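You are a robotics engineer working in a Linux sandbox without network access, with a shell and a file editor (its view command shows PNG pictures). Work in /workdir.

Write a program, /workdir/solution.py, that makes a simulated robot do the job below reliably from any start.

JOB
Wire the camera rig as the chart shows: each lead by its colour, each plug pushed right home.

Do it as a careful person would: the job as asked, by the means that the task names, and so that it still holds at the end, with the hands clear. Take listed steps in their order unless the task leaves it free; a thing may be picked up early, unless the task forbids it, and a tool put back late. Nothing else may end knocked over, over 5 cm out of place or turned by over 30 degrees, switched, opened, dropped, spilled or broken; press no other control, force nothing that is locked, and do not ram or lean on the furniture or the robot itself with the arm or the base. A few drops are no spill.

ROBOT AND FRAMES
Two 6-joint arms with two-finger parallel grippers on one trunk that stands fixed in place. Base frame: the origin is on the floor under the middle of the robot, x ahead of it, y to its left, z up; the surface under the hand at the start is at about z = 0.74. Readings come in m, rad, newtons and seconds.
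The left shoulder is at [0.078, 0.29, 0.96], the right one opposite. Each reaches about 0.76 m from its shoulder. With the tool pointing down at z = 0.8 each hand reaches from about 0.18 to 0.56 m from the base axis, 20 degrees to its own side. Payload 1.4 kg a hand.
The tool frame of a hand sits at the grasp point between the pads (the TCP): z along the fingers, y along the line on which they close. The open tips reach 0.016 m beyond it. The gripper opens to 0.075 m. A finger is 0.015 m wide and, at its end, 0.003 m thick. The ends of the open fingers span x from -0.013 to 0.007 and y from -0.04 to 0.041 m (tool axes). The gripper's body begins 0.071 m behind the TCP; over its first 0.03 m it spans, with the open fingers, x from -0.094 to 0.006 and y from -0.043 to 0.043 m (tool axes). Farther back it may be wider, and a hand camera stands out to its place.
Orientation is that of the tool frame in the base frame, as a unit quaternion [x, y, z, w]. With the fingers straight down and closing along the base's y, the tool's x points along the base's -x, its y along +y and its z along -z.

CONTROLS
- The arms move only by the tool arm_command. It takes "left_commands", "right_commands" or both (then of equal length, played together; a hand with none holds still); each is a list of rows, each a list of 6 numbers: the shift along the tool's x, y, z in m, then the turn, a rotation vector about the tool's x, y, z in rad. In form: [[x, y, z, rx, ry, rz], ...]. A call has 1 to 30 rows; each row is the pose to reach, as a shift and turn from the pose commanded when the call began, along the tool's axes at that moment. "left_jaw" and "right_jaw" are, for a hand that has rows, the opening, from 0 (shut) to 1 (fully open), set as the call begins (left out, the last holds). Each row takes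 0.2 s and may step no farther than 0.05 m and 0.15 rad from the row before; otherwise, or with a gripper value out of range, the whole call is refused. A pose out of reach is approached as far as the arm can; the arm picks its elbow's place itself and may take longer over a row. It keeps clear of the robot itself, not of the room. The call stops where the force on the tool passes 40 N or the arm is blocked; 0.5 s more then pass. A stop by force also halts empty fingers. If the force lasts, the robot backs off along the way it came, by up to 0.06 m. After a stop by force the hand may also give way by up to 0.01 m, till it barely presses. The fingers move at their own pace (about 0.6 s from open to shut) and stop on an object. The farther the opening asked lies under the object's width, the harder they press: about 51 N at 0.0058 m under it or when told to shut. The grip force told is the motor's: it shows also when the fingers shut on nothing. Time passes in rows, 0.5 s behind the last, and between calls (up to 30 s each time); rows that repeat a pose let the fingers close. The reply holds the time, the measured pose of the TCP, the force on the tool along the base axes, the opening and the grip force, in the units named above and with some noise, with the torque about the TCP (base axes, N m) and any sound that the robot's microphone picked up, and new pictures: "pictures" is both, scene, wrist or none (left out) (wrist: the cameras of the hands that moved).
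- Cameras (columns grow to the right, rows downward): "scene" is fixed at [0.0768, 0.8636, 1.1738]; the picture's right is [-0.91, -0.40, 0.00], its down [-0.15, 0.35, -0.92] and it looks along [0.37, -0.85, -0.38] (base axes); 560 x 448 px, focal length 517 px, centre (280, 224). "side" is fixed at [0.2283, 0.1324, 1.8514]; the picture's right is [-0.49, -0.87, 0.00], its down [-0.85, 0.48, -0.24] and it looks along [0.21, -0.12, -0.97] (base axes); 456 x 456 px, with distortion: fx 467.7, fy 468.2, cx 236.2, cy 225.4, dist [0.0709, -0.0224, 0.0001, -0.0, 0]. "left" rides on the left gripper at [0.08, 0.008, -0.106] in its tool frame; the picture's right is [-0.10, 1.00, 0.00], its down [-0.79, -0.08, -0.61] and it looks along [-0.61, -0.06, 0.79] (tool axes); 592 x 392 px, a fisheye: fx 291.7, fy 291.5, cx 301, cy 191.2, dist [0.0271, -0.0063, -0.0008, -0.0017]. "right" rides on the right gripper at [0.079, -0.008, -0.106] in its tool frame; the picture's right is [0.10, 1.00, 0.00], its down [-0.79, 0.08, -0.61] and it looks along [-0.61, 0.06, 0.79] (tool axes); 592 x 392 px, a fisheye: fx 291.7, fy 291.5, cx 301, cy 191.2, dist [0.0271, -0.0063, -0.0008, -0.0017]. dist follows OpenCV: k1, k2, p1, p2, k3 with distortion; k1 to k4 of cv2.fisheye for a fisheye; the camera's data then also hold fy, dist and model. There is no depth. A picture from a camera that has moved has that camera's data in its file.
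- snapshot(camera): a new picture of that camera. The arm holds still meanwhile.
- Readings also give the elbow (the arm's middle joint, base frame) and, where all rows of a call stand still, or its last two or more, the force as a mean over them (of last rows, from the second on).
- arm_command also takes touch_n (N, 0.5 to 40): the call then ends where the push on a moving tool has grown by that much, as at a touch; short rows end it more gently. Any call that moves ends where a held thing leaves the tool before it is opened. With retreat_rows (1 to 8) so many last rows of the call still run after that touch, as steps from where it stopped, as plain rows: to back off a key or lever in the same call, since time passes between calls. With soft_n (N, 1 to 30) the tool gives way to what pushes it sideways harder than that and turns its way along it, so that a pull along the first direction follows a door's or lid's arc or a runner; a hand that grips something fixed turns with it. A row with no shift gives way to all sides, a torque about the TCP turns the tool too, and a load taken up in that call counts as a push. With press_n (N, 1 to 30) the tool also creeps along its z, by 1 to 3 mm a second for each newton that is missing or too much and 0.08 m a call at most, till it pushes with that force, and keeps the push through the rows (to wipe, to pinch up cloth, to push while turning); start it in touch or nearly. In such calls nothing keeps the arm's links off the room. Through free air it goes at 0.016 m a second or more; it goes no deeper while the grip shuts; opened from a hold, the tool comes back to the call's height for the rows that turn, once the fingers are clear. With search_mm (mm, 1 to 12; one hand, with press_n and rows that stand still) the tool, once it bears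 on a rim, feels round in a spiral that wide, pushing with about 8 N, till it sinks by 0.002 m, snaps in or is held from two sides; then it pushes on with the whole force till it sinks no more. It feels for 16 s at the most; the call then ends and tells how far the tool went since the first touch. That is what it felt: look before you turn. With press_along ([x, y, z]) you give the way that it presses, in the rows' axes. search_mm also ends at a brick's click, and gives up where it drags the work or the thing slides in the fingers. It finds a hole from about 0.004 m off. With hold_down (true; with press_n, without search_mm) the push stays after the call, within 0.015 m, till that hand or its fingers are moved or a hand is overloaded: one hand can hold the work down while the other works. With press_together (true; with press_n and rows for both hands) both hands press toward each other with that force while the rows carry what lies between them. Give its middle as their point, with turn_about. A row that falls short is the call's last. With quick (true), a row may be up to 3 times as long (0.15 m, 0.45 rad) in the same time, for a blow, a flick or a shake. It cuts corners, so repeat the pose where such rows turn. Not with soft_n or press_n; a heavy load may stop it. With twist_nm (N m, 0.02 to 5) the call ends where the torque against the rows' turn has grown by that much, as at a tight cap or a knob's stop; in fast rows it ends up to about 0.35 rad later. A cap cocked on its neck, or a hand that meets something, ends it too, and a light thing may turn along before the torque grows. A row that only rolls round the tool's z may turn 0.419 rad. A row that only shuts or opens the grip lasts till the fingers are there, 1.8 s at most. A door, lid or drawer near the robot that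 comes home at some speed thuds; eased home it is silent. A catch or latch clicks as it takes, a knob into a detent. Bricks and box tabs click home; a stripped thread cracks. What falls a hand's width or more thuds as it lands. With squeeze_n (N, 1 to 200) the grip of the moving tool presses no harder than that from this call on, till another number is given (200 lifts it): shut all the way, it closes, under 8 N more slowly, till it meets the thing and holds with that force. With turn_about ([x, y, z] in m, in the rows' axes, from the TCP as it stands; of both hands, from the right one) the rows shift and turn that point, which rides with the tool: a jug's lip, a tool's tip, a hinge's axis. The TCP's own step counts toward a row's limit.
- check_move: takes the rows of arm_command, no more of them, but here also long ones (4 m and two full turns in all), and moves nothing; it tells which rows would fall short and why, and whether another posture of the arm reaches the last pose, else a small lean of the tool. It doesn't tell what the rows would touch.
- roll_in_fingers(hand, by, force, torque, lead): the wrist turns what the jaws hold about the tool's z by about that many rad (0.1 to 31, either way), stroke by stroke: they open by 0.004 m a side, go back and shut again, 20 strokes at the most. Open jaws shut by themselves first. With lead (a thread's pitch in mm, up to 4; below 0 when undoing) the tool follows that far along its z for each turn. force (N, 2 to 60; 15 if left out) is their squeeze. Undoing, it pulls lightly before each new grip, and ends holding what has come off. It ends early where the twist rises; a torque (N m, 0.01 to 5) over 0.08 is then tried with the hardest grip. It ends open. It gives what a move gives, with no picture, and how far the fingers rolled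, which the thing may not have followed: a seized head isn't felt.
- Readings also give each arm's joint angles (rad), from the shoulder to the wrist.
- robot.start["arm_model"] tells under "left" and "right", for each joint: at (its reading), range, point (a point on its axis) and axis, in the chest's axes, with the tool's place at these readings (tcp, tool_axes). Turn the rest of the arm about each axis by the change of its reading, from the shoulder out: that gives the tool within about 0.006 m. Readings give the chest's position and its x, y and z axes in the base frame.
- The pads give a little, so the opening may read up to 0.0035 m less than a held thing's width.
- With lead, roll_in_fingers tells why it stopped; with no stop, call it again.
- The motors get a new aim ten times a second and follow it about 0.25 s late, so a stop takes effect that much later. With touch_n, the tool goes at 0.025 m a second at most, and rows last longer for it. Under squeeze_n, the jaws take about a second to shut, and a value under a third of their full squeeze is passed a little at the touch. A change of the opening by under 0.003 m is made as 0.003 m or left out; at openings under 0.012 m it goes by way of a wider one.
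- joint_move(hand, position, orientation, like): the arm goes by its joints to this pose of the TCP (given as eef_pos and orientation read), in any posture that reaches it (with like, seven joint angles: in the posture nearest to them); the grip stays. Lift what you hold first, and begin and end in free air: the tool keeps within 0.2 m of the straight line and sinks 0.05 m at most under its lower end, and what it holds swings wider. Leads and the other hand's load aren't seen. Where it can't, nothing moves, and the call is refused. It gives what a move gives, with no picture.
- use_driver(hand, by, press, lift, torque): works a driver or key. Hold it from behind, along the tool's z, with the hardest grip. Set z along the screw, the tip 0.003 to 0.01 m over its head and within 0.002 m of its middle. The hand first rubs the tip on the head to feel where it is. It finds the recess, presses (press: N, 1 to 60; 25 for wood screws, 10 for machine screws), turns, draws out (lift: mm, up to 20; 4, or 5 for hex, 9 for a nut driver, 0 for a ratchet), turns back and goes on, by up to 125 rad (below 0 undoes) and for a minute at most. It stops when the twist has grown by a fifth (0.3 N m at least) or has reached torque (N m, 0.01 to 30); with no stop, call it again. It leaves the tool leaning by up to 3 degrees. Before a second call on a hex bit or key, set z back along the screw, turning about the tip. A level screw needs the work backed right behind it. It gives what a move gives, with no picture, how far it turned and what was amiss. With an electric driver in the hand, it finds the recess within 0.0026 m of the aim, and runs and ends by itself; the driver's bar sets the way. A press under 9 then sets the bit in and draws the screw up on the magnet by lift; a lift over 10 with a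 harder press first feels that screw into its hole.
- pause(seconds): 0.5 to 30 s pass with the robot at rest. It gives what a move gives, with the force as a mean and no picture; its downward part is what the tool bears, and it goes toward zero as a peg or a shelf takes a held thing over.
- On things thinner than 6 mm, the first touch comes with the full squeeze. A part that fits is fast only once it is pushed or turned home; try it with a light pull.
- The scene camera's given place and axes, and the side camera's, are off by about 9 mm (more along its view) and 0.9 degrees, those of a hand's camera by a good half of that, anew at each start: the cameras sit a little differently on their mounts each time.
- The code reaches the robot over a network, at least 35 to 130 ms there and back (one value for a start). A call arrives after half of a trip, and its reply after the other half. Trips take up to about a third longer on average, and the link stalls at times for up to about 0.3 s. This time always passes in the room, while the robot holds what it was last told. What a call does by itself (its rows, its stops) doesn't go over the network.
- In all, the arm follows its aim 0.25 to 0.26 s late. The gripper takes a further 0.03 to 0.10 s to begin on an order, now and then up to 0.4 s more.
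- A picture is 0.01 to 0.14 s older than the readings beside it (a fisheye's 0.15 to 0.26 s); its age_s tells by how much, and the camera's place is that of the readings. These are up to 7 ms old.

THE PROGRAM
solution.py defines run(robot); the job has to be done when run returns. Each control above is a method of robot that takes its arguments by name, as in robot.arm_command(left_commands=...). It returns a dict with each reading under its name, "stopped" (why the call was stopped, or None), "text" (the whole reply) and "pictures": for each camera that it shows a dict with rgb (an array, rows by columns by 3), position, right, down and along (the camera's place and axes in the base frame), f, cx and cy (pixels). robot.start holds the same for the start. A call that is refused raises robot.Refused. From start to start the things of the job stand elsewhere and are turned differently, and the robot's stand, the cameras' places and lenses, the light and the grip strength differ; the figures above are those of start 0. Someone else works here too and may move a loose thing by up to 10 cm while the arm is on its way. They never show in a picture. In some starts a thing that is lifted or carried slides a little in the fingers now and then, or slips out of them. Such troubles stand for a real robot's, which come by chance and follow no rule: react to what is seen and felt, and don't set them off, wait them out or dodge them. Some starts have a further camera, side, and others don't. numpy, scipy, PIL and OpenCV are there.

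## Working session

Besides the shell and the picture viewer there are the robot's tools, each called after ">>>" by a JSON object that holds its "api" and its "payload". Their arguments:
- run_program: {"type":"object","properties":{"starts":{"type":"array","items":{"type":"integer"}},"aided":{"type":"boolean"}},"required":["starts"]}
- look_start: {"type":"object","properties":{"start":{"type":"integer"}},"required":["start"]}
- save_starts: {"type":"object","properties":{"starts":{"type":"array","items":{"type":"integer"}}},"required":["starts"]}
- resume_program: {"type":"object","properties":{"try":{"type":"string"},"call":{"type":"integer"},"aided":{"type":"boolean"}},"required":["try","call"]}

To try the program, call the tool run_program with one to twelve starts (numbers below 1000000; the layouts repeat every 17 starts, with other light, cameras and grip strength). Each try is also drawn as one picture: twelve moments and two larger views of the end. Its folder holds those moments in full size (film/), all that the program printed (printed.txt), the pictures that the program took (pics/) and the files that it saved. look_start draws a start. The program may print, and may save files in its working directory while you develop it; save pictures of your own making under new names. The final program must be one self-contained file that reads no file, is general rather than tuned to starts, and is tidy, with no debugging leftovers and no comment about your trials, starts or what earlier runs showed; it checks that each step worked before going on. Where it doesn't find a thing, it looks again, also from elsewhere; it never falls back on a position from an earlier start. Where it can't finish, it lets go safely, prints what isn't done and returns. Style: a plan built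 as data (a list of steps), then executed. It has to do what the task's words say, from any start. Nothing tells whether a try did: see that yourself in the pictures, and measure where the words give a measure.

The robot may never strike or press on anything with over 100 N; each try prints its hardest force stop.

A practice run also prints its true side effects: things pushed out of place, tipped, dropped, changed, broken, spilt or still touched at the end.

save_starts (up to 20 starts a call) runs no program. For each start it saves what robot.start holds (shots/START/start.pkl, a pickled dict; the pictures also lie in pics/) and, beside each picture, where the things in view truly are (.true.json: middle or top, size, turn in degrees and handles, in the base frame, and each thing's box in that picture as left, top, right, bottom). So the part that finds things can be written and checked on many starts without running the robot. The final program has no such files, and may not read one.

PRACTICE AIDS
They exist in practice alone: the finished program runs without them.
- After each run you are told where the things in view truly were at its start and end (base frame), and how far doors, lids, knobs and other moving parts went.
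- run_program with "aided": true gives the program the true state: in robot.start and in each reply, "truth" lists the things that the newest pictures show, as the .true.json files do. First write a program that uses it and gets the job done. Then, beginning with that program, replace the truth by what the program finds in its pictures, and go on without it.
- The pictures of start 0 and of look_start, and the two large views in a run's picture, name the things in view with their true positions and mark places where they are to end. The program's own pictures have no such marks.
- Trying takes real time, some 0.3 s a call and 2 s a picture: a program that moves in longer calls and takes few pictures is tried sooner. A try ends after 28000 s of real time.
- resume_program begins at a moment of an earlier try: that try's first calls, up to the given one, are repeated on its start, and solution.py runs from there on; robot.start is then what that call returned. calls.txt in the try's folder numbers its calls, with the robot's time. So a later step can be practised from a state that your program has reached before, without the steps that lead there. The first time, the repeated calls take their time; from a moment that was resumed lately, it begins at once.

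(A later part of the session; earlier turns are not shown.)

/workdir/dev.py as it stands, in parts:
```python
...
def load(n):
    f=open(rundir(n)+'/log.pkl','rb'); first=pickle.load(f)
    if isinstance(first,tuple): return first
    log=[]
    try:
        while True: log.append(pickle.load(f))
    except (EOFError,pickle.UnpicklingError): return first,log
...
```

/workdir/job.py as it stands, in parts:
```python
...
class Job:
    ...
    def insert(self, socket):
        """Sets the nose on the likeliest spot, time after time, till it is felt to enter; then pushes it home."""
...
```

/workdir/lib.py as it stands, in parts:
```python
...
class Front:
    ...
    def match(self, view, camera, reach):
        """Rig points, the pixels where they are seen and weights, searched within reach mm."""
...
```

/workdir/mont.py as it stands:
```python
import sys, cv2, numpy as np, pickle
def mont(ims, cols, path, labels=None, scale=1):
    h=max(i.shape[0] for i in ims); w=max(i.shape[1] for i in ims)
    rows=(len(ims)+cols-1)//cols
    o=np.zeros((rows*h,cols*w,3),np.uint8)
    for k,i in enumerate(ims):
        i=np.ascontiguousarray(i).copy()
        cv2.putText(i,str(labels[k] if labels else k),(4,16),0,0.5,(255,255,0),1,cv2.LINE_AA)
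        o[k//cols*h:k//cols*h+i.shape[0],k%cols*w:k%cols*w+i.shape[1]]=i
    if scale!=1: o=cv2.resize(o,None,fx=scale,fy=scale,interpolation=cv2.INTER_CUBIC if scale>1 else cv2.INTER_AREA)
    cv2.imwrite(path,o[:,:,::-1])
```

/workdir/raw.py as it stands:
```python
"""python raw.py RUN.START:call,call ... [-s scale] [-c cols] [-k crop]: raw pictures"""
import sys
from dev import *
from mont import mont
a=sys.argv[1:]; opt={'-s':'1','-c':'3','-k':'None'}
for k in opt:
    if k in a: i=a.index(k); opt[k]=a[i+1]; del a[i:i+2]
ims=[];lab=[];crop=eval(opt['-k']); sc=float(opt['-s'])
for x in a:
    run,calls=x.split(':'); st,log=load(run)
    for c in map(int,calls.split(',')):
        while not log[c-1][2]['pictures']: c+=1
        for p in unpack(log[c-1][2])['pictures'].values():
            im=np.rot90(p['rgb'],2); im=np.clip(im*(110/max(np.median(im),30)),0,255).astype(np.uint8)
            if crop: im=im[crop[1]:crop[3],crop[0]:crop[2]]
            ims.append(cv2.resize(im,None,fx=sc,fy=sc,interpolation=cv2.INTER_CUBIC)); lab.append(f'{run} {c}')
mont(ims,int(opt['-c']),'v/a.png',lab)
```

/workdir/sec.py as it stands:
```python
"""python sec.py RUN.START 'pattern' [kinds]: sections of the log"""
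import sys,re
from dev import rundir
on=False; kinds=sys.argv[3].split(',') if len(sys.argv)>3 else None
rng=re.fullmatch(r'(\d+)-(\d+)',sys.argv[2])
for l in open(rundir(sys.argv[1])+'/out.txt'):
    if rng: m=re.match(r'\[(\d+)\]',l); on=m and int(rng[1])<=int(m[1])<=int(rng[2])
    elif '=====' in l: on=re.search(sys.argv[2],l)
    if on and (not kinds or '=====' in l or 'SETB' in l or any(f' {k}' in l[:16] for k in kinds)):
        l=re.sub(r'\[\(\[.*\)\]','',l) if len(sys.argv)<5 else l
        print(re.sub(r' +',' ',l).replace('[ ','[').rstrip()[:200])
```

View /workdir/runs/039_start1026/film.png

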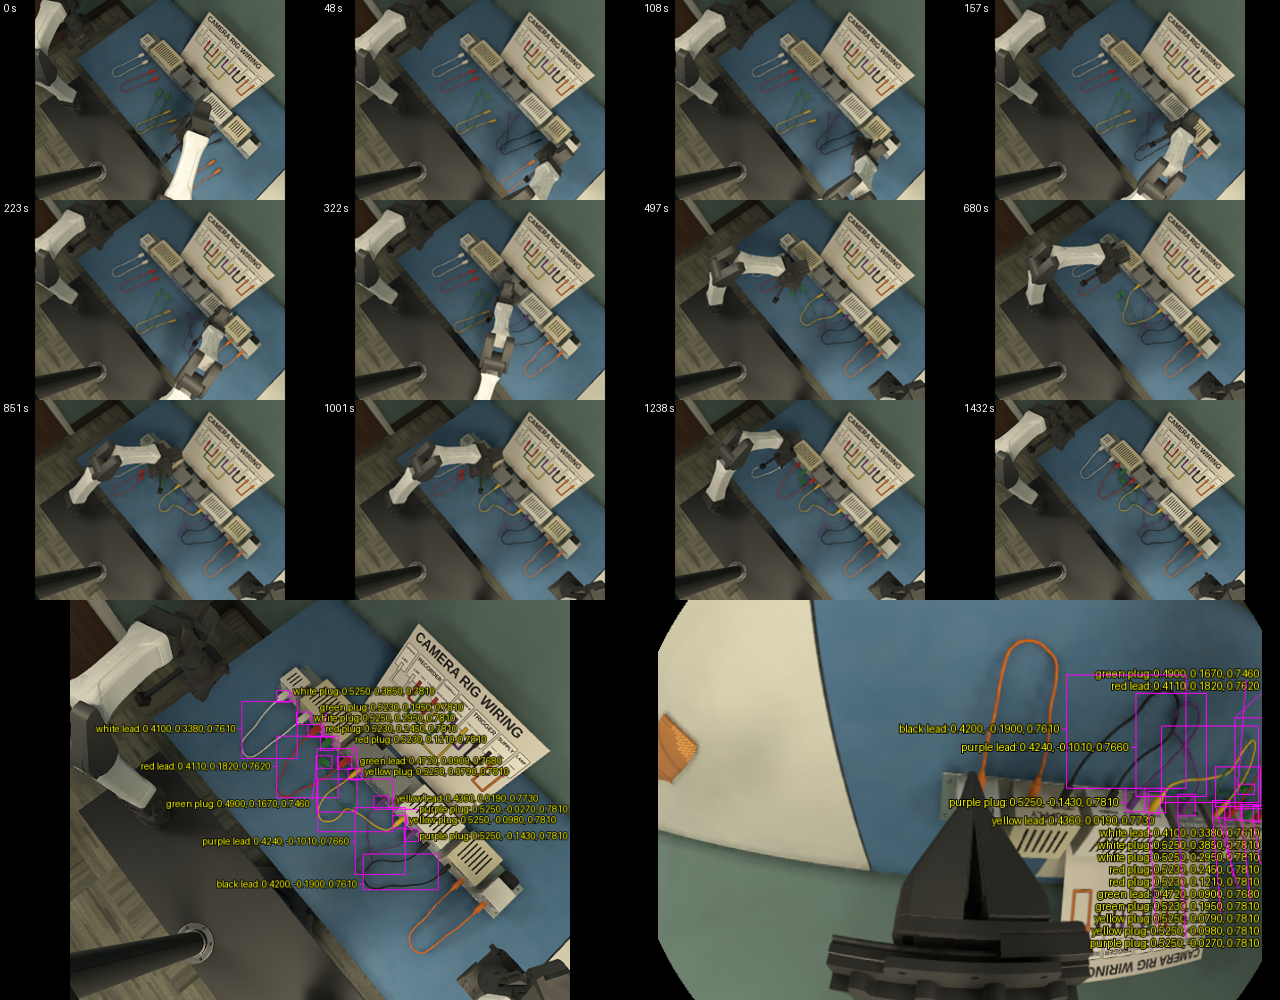

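```bash
cd /workdir && python sec.py 39.1026 236-320 tow,note,put,way,width,pick | cut -c1-230; python raw.py 39.1026:238,249,260,270,274,281,289,300,308 -c 3
```

```text
[236] note 21 [0.4 -0.7 0.2 -0.3 -0.2 0.2] gr(-93,128,74 s1.03 c0.56 v0.00 t22) gr(-113,129,51 s1.13 c0.00 v0.00 t12) re(-41,247,-16 s1.35 c0.15 v0.00 t22) wh(-32,316,-11 s1.04 c0.00 v0.00 t22) wh(-21
[236] ===== green RECORDER/CAM B [-113.1 129.0 -35.9 0.0 0.0 50.7] try 1
[237] note 18 [-0.3 -0.6 -0.6 -0.3 0.2 -0.0] gr(-92,131,74 s0.87 c0.72 v0.00 t22) gr(-111,132,50 s1.05 c0.00 v0.00 t12) re(-41,247,-17 s1.37 c0.07 v0.00 t9) re(-56,199,-17 s1.28 c0.03 v0.00 t10) wh(-3
[237] tow red left [-40.8 246.6 -35.9 0.0 0.0 -16.6] [-10.0 0.0 0.0 0.0 0.0 0.0] 24 False 0.01
[238] pick 17 [-0.0 -0.6 -0.5 -0.2 0.1 0.1] plug [-39.6 246.3 -37.1 0.1 -0.6 -16.7] 0.97 off [-0.4 -0.6 24.1 0.1 0.8 0.3] [0.3 0.1 0.7]
[239] pick 10 [0.2 -0.1 -0.3 0.0 -0.0 -0.0] plug [-39.9 246.5 -36.7 0.1 -0.7 -16.5] 0.83 off [0.8 -0.8 0.2 0.1 1.0 0.1] [-1.4 0.1 4.5]
[239] pick 10 [0.2 -0.1 -0.3 0.0 -0.0 -0.0] plug [-40.0 246.6 -36.6 0.1 -0.7 -16.5] 0.81 off [0.9 -0.8 0.2 0.1 1.0 0.0] [-1.4 0.1 4.5]
[240] width 0.0159 58.6
[240] put down [-56.0 286.6 -35.8 0.0 0.0 -2.5]
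[240] way [-40.0 246.6 -32.6] top -15
[245] note 19 [-0.3 0.1 0.3 -0.2 0.1 -0.0] gr(-93,132,74 s0.91 c0.66 v0.00 t17) gr(-113,130,49 s1.00 c0.00 v0.00 t10) re(-58,285,-3 s1.34 c0.04 v0.00 t8) re(-56,199,-17 s1.30 c0.07 v0.00 t12) wh(-32,3
[246] note 21 [0.5 0.3 0.4 0.3 -0.4 -0.2] gr(-93,128,74 s1.07 c0.52 v0.00 t22) gr(-113,129,50 s1.17 c0.00 v0.00 t12) re(-58,285,-2 s1.33 c0.04 v0.00 t22) wh(-32,316,-11 s0.99 c0.01 v0.00 t22) wh(-22,3
[247] note 23 [0.1 0.1 -0.6 0.2 -0.1 -0.1] gr(-112,128,50 s1.19 c0.00 v0.00 t22) re(-56,199,-16 s1.32 c0.08 v0.00 t22) re(-58,285,-2 s1.34 c0.01 v0.00 t22) wh(-32,316,-10 s1.27 c0.38 v0.00 t22) wh(-21
[247] ===== green RECORDER/CAM B [-112.4 128.0 -35.9 0.0 0.0 49.7] try 1
[248] note 15 [-0.5 0.3 -0.3 -0.2 0.2 0.1] gr(-92,130,74 s0.98 c0.70 v0.00 t22) gr(-112,131,50 s1.08 c0.00 v0.00 t12) re(-58,285,-2 s1.36 c0.05 v0.00 t4) re(-56,199,-17 s1.39 c0.01 v0.00 t9) wh(-32,31
[248] tow red left [-55.6 198.7 -35.9 0.0 0.0 -16.8] [-24.0 0.0 0.0 0.0 0.0 0.0] 24 False 0.01
[249] pick 14 [-0.2 -0.5 -0.4 -0.1 0.1 -0.1] plug [-54.4 198.3 -37.2 0.0 -0.8 -17.2] 0.97 off [-1.1 0.5 22.9 0.1 0.7 0.5] [0.6 0.2 0.7]
[250] pick 9 [0.1 0.0 -0.1 0.1 -0.0 -0.0] plug [-53.9 198.3 -37.3 -0.3 -0.7 -17.1] 0.88 off [0.1 0.2 0.1 0.5 0.7 0.1] [-0.8 -0.1 4.7]
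[250] pick 9 [0.1 0.0 -0.1 0.1 -0.0 -0.0] plug [-53.5 198.1 -37.5 -0.3 -0.9 -17.1] 0.89 off [-0.3 0.4 0.4 0.5 0.8 0.1] [-0.8 -0.1 4.7]
[251] width 0.0159 58.6
[251] put down [-62.0 238.7 -35.8 0.0 0.0 -2.7]
[251] way [-53.5 198.1 -33.5] top -15
[256] note 25 [-0.3 0.1 0.5 -0.1 0.0 0.0] gr(-93,131,74 s0.94 c0.70 v0.00 t22) gr(-112,131,50 s1.02 c0.00 v0.00 t12) re(-58,285,-2 s1.40 c0.02 v0.00 t9) re(-63,235,-3 s1.34 c0.03 v0.00 t9) wh(-32,316,
[257] note 21 [0.4 0.3 0.2 0.1 -0.3 -0.0] gr(-93,128,74 s1.05 c0.58 v0.00 t22) gr(-113,129,51 s1.17 c0.00 v0.00 t12) re(-63,235,-1 s1.34 c0.12 v0.00 t22) re(-58,285,-1 s1.32 c0.05 v0.02 t22) wh(-22,36
[258] note 26 [0.4 0.3 -1.1 0.2 -0.1 -0.0] gr(-112,128,50 s1.22 c0.00 v0.00 t22) re(-63,235,-1 s1.34 c0.03 v0.00 t22) re(-58,284,-2 s1.36 c0.07 v0.00 t22) wh(-32,315,-11 s1.27 c0.42 v0.00 t22) wh(-21,
[258] ===== green RECORDER/CAM B [-112.4 128.2 -35.9 0.0 0.0 49.9] try 1
[259] note 19 [-0.4 0.6 0.1 0.1 0.1 0.1] gr(-113,127,50 s1.16 c0.00 v0.00 t9) gr(-93,127,74 s1.21 c0.20 v0.00 t17)
[260] pick 18 [-0.3 0.4 -0.7 0.2 0.1 -0.1] plug [-111.2 128.8 -38.7 -0.2 -0.4 50.7] 0.93 off [-1.8 -2.3 24.8 -0.2 0.6 -0.3] [0.1 0.1 0.6]
[261] pick 9 [-0.5 -0.4 -0.2 0.0 0.0 -0.1] plug [-111.1 128.7 -38.8 -0.1 -0.5 50.7] 0.85 off [-0.4 -1.5 0.6 -0.2 0.6 -0.1] [-1.0 -0.0 4.9]
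[261] pick 9 [-0.5 -0.4 -0.2 0.0 0.0 -0.1] plug [-111.8 128.0 -38.3 -0.1 -0.3 50.8] 0.82 off [0.2 -0.8 0.1 -0.2 0.3 -0.2] [-1.0 -0.0 4.9]
[262] width 0.0159 59.4
[262] way [-109.8 126.7 -34.2] top 0
[270] note 24 [0.0 -0.4 0.3 -0.0 -0.1 -0.1] gr(-68,179,114 s1.08 c0.09 v0.00 t22) re(-58,285,-2 s1.39 c0.06 v0.00 t0) wh(-32,316,-11 s1.29 c0.00 v0.00 t6) wh(-21,365,-10 s1.12 c0.00 v0.00 t9)
[271] note 21 [0.8 0.4 0.3 -0.0 -0.4 0.1] gr(-67,176,115 s1.11 c0.03 v0.00 t22) re(-58,285,-2 s1.36 c0.02 v0.00 t22) wh(-22,365,-11 s1.12 c0.00 v0.00 t22) wh(-32,316,-11 s1.33 c0.00 v0.00 t22)
[272] note 26 [0.0 -0.5 -0.3 0.3 -0.1 -0.1] re(-63,235,-1 s1.31 c0.04 v0.00 t22) re(-58,285,-2 s1.33 c0.03 v0.00 t22) wh(-32,316,-11 s1.33 c0.11 v0.00 t22) wh(-21,365,-10 s1.21 c0.00 v0.00 t22)
[272] ===== green CAMERA B/DATA [-66.8 175.9 -35.8 0.0 0.0 115.3] try 1
[273] note 23 [-0.5 0.1 -0.0 -0.0 0.2 0.0] gr(-68,179,114 s1.23 c0.00 v0.00 t22)
[273] tow green left [-67.8 178.5 -35.9 0.0 0.0 114.1] [-24.0 0.0 0.0 0.0 0.0 0.0] 8 True 0.0
[274] pick 7 [-0.5 -0.4 -0.2 0.0 0.1 -0.0] plug [-65.2 173.7 -40.1 0.1 -0.1 115.4] 0.65 off [-0.9 4.5 27.2 -0.0 -0.2 -0.8] [0.3 0.4 0.9]
[275] pick 6 [0.2 0.5 0.9 0.1 -0.1 0.1] plug [-64.7 173.0 -41.7 0.1 -0.2 116.2] 0.61 off [0.1 3.8 21.8 0.2 0.2 -0.6] [-3.7 1.8 11.8]
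[275] SETBACK pick the fingers do not get down beside the plug
[278] note 26 [0.7 -0.0 -0.4 0.0 -0.3 0.1] re(-63,235,-1 s1.34 c0.11 v0.00 t22) re(-58,285,-2 s1.35 c0.06 v0.00 t22) wh(-32,315,-11 s1.36 c0.11 v0.00 t22) wh(-21,365,-10 s1.25 c0.00 v0.00 t22)
[279] note 21 [0.4 0.5 0.2 -0.2 -0.1 0.1] gr(-65,177,113 s1.08 c0.00 v0.00 t22) re(-58,285,-2 s1.37 c0.04 v0.00 t22) wh(-21,365,-11 s1.06 c0.00 v0.00 t22) wh(-32,316,-11 s1.33 c0.00 v0.00 t22)
[279] ===== green CAMERA B/DATA [-65.1 177.3 -35.8 0.0 0.0 112.9] try 2
[280] note 23 [-1.2 -0.6 -0.7 0.1 0.2 -0.2] gr(-67,180,114 s1.20 c0.06 v0.00 t22)
[280] tow green left [-66.7 179.8 -35.9 0.0 0.0 113.9] [-50.0 -0.3 -2.9 0.0 0.0 3.0] 24 True 0.0
[281] pick 6 [-0.8 -0.3 -0.2 0.1 0.1 -0.1] plug [-67.6 179.3 -35.9 0.0 0.0 113.9] 1.0 off [-0.0 1.5 21.3 0.2 -0.0 0.5] [0.3 -0.0 0.4]
[282] pick 0 [0.0 0.0 0.0 0.0 0.0 0.0] plug [-66.7 179.8 -35.9 0.0 0.0 113.9] 0.92 off [0.8 0.9 0.1 0.2 -0.0 0.3] [-0.8 0.7 4.5]
[282] pick 0 [0.0 0.0 0.0 0.0 0.0 0.0] plug [-66.7 179.8 -35.9 0.0 0.0 113.9] 0.92 off [0.8 0.9 0.1 0.2 -0.0 0.3] [-0.8 0.7 4.5]
[283] width 0.0018 59.3
[283] SETBACK pick the grip is not on the plug alone
[286] note 26 [0.9 0.1 -0.2 0.0 -0.4 0.1] re(-63,235,-1 s1.32 c0.06 v0.00 t22) re(-58,285,-1 s1.34 c0.10 v0.00 t22) wh(-32,315,-11 s1.31 c0.10 v0.00 t22) wh(-21,365,-10 s1.23 c0.00 v0.00 t22)
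[287] note 21 [0.5 0.2 0.3 -0.3 -0.0 0.2] gr(-60,183,108 s1.13 c0.00 v0.00 t22) re(-58,285,-2 s1.36 c0.07 v0.00 t22) wh(-21,365,-11 s1.10 c0.00 v0.00 t22) wh(-32,316,-11 s1.31 c0.00 v0.00 t22)
[287] ===== green CAMERA B/DATA [-59.8 182.5 -35.8 0.0 0.0 107.7] try 3
[288] note 22 [-0.6 -0.8 -0.4 -0.0 0.1 -0.2] gr(-60,183,107 s1.09 c0.02 v0.00 t22) re(-63,235,-2 s1.35 c0.03 v0.00 t9) re(-58,285,-2 s1.36 c0.05 v0.00 t9) wh(-32,316,-11 s1.33 c0.00 v0.00 t14) wh(-21,
[288] tow red left [-63.2 235.2 -36.0 0.0 0.0 -2.3] [-17.0 0.0 0.0 0.0 0.0 0.0] 24 False 0.01
[289] pick 23 [-0.0 0.2 -0.6 -0.0 0.1 0.0] plug [-61.6 235.3 -37.6 0.0 -0.6 -2.1] 0.98 off [-2.6 -0.4 22.7 -0.1 0.8 -0.1] [-0.8 0.0 0.6]
[290] pick 18 [0.4 -0.0 -0.2 0.0 -0.0 -0.1] plug [-61.9 235.4 -37.4 0.2 -0.8 -2.1] 0.91 off [1.6 -0.7 -0.1 -0.3 0.7 -0.1] [-1.5 0.2 5.1]
[290] pick 18 [0.4 -0.0 -0.2 0.0 -0.0 -0.1] plug [-61.1 235.3 -37.8 0.2 -1.0 -2.0] 0.93 off [1.0 -0.6 0.4 -0.2 0.9 -0.1] [-1.5 0.2 5.1]
[291] width 0.0161 59.0
[291] put down [-110.0 267.2 -35.8 0.0 0.0 12.9]
[291] way [-61.1 235.3 -33.8] top -15
[296] note 22 [0.1 0.7 0.2 -0.1 -0.0 -0.0] gr(-60,184,108 s1.19 c0.00 v0.00 t22) re(-85,283,-5 s1.29 c0.48 v0.00 t14) re(-112,263,11 s1.38 c0.03 v0.00 t8)
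[297] note 21 [0.3 0.2 -0.2 0.1 -0.2 0.0] gr(-60,183,108 s1.10 c0.00 v0.00 t22) re(-84,284,-5 s1.32 c0.60 v0.00 t19) re(-111,263,11 s1.37 c0.07 v0.00 t15) wh(-21,365,-11 s1.14 c0.00 v0.00 t22) wh(-32,
[298] note 24 [-0.2 -0.5 0.1 0.3 -0.1 -0.1] re(-84,282,-5 s1.28 c0.77 v0.00 t21) re(-111,262,12 s1.31 c0.04 v0.00 t15) wh(-32,316,-11 s1.35 c0.00 v0.00 t22) wh(-21,365,-10 s1.21 c0.00 v0.00 t22)
[298] ===== green CAMERA B/DATA [-59.8 183.1 -35.8 0.0 0.0 107.7] try 3
[299] note 23 [-0.9 0.1 0.4 -0.0 0.2 0.0] gr(-60,183,107 s1.24 c0.22 v0.00 t21) re(-84,281,-4 s1.25 c0.52 v0.00 t22) re(-110,261,13 s1.27 c0.00 v0.00 t21)
[299] tow green left [-59.5 182.8 -36.0 0.0 0.0 107.2] [-50.0 -0.3 -2.8 0.0 0.0 3.0] 35 True 0.0
[300] pick 4 [0.0 0.0 0.0 0.0 0.0 0.0] plug [-58.6 183.2 -36.0 0.0 0.0 107.2] 1.0 off [1.0 0.2 22.0 0.2 -0.1 0.6] [-0.0 -0.2 0.6]
[301] pick 4 [0.0 0.0 0.0 0.0 0.0 0.0] plug [-59.5 182.8 -36.0 0.0 0.0 107.2] 1.0 off [1.5 0.7 0.8 0.2 -0.1 0.3] [-1.0 0.8 3.8]
[301] pick 4 [0.0 0.0 0.0 0.0 0.0 0.0] plug [-59.5 182.8 -36.0 0.0 0.0 107.2] 1.0 off [1.5 0.7 0.8 0.2 -0.1 0.3] [-1.0 0.8 3.8]
[302] width 0.0014 59.3
[302] SETBACK pick the grip is not on the plug alone
[305] note 25 [0.6 -0.2 -0.7 0.1 -0.2 0.1] re(-84,282,-5 s1.28 c0.80 v0.00 t21) re(-111,262,12 s1.30 c0.02 v0.00 t15) wh(-32,316,-11 s1.31 c0.00 v0.00 t22) wh(-21,365,-10 s1.18 c0.00 v0.00 t22)
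[306] note 21 [-0.1 -0.0 0.5 -0.3 -0.0 -0.0] gr(-54,185,104 s1.15 c0.00 v0.00 t22) re(-84,283,-5 s1.33 c0.51 v0.00 t20) re(-111,263,11 s1.39 c0.03 v0.00 t16) wh(-21,365,-11 s1.14 c0.00 v0.00 t22) wh(-
[306] ===== green CAMERA B/DATA [-53.6 184.6 -35.8 0.0 0.0 103.7] try 4
[307] note 21 [-1.1 -0.2 -0.3 0.2 0.2 -0.1] gr(-53,185,103 s1.18 c0.45 v0.00 t20) re(-84,281,-4 s1.24 c0.52 v0.00 t22) re(-110,261,13 s1.27 c0.00 v0.00 t20)
[307] SETBACK approach there is no way to take hold of the plug
[310] note 24 [0.5 0.0 -0.1 0.1 -0.2 0.1] re(-84,282,-5 s1.29 c0.84 v0.00 t21) re(-111,262,12 s1.35 c0.08 v0.00 t15) wh(-32,315,-11 s1.30 c0.00 v0.00 t22) wh(-21,365,-10 s1.24 c0.00 v0.00 t22)
[311] note 21 [0.3 0.3 0.2 -0.3 -0.0 0.1] gr(-54,185,105 s1.14 c0.00 v0.00 t22) re(-84,283,-5 s1.35 c0.48 v0.00 t19) re(-111,263,11 s1.40 c0.04 v0.00 t15) wh(-22,365,-11 s1.08 c0.00 v0.00 t22) wh(-32,
[311] ===== green CAMERA B/DATA [-53.7 184.7 -35.8 0.0 0.0 104.7] try 5
[312] note 23 [-1.0 -0.3 -0.5 0.1 0.2 -0.1] gr(-53,185,103 s1.16 c0.42 v0.00 t20) re(-84,282,-3 s1.25 c0.52 v0.00 t22) re(-110,261,13 s1.27 c0.00 v0.00 t21)
[312] SETBACK approach there is no way to take hold of the plug
[315] note 24 [0.6 -0.2 -0.6 0.2 -0.2 0.1] re(-84,282,-5 s1.30 c0.80 v0.00 t20) re(-111,262,12 s1.34 c0.09 v0.00 t15) wh(-32,316,-11 s1.33 c0.00 v0.00 t22) wh(-21,365,-10 s1.23 c0.00 v0.00 t22)
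[316] note 21 [0.2 0.1 0.5 -0.3 -0.0 0.1] gr(-53,185,103 s1.12 c0.00 v0.00 t22) re(-84,283,-5 s1.32 c0.54 v0.00 t20) re(-111,263,11 s1.37 c0.03 v0.00 t15) wh(-22,365,-11 s1.14 c0.00 v0.00 t22) wh(-32,
[316] ===== green CAMERA B/DATA [-53.3 184.7 -35.8 0.0 0.0 103.2] try 6
[317] note 21 [-1.3 0.1 -0.2 0.1 0.3 -0.1] gr(-53,185,103 s1.13 c0.39 v0.00 t20) re(-84,282,-4 s1.23 c0.59 v0.00 t22) re(-110,261,13 s1.27 c0.00 v0.00 t21)
[317] SETBACK approach there is no way to take hold of the plug
[320] note 24 [0.7 -0.2 -0.7 0.2 -0.3 0.0] re(-84,282,-5 s1.31 c0.85 v0.00 t20) re(-111,262,12 s1.34 c0.04 v0.00 t15) wh(-32,315,-11 s1.32 c0.00 v0.00 t22) wh(-21,365,-10 s1.24 c0.00 v0.00 t22)
```

View /workdir/v/a.png

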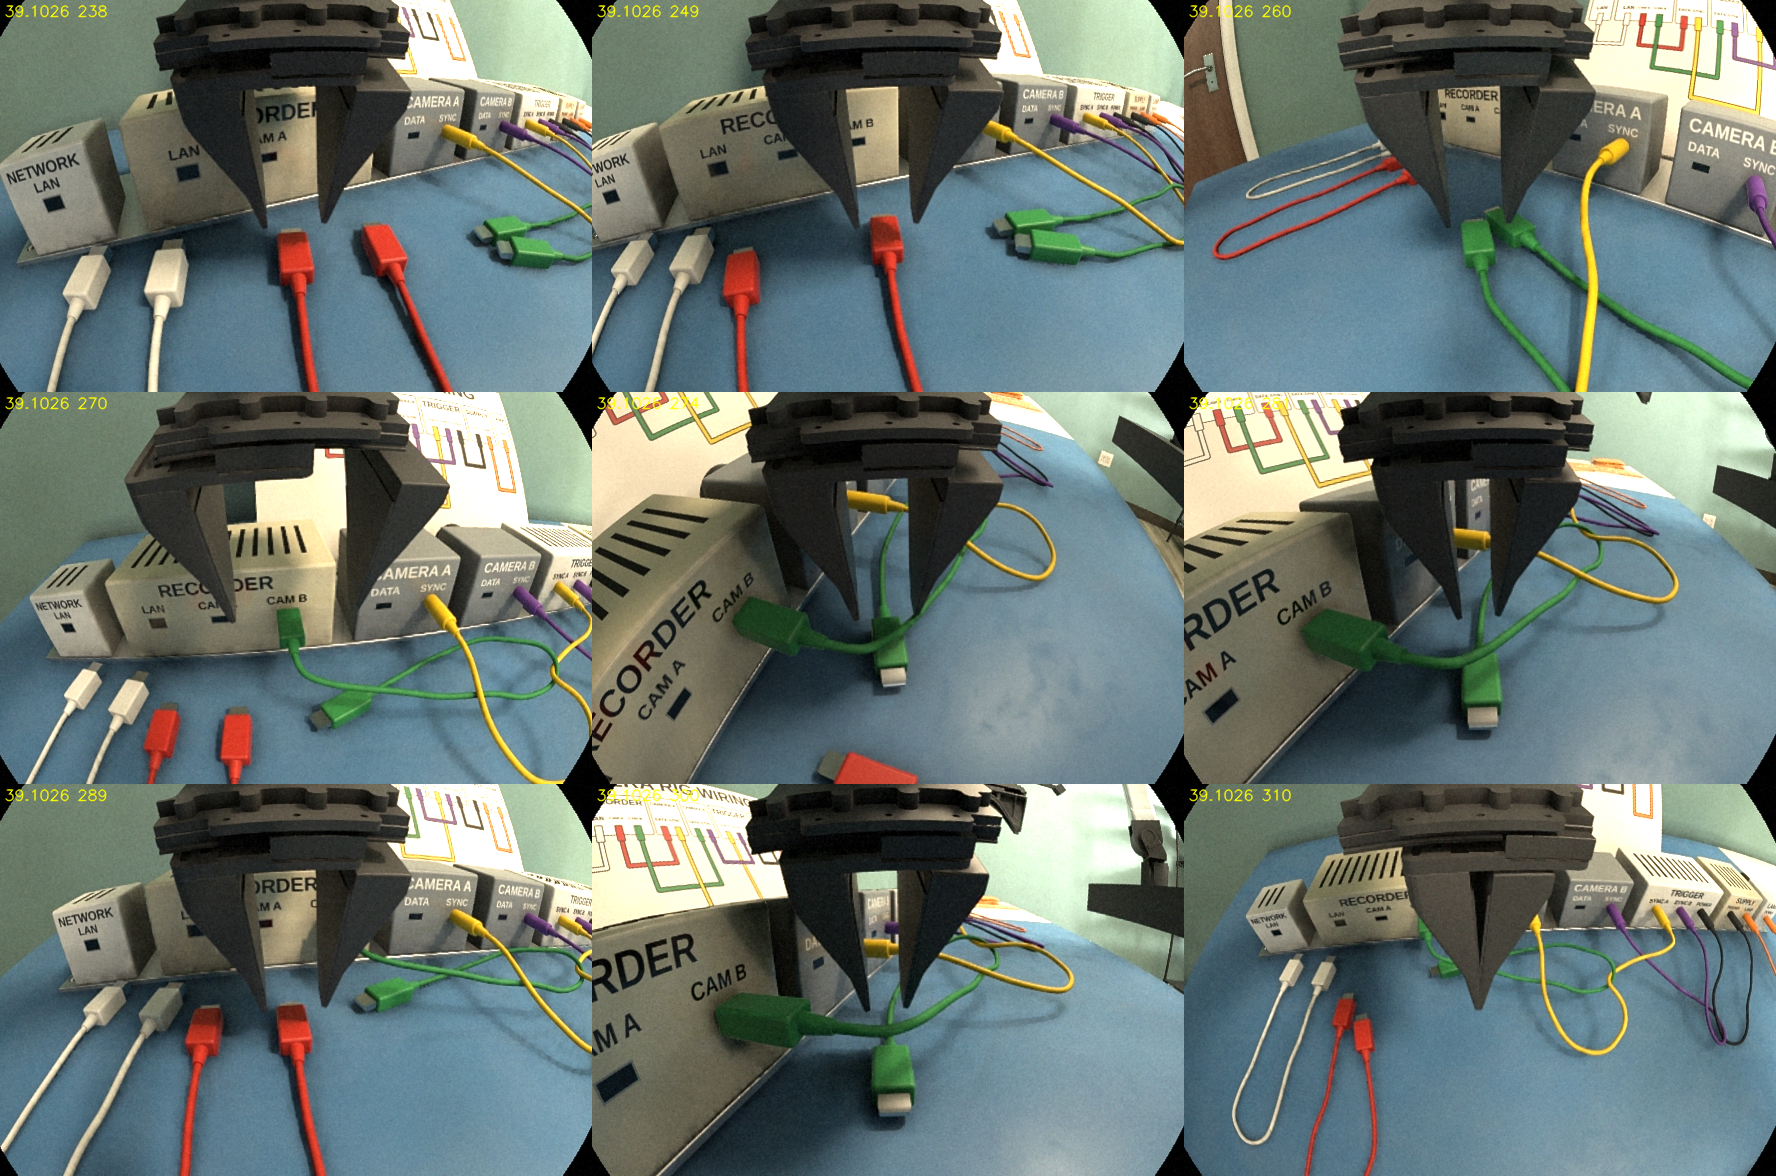

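```bash
cd /workdir && python - <<'E'
import re,glob
for f in sorted(glob.glob('runs/0[23]*/out.txt')):
    tow=None
    for l in open(f):
        if '=====' in l: tow=None
        if '] tow ' in l: tow=l
        m=re.match(r'\[(\d+)\] width (\S+) (\S+)',l)
        if m and float(m[2])<0.008: print(f[5:-8],m[1],m[2],m[3],tow and (tow.split()[2],re.findall(r'\[([-\d. ]+)\]',tow)[2].split()[0]),end=' | ')
E
python - <<'E'
import sys; sys.path.insert(0,'/workdir')
import os; os.chdir('/workdir')
from dev import *
st,log=load('39.1026'); print([(i,log[i][2]['left_gripper_width']) for i in (6,7,8,9,285,286,309,310)])
E
python raw.py 39.1026:282,283,301,302 -c 2 -s 2 -k "(150,100,450,350)"
```

```text
[(6, 0.0), (7, 0.0), (8, 0.0), (9, 0.0), (285, 0.0), (286, 0.0), (309, 0.0), (310, 0.0)]Traceback (most recent call last):
  File "<stdin>", line 8, in <module>
IndexError: list index out of range
```

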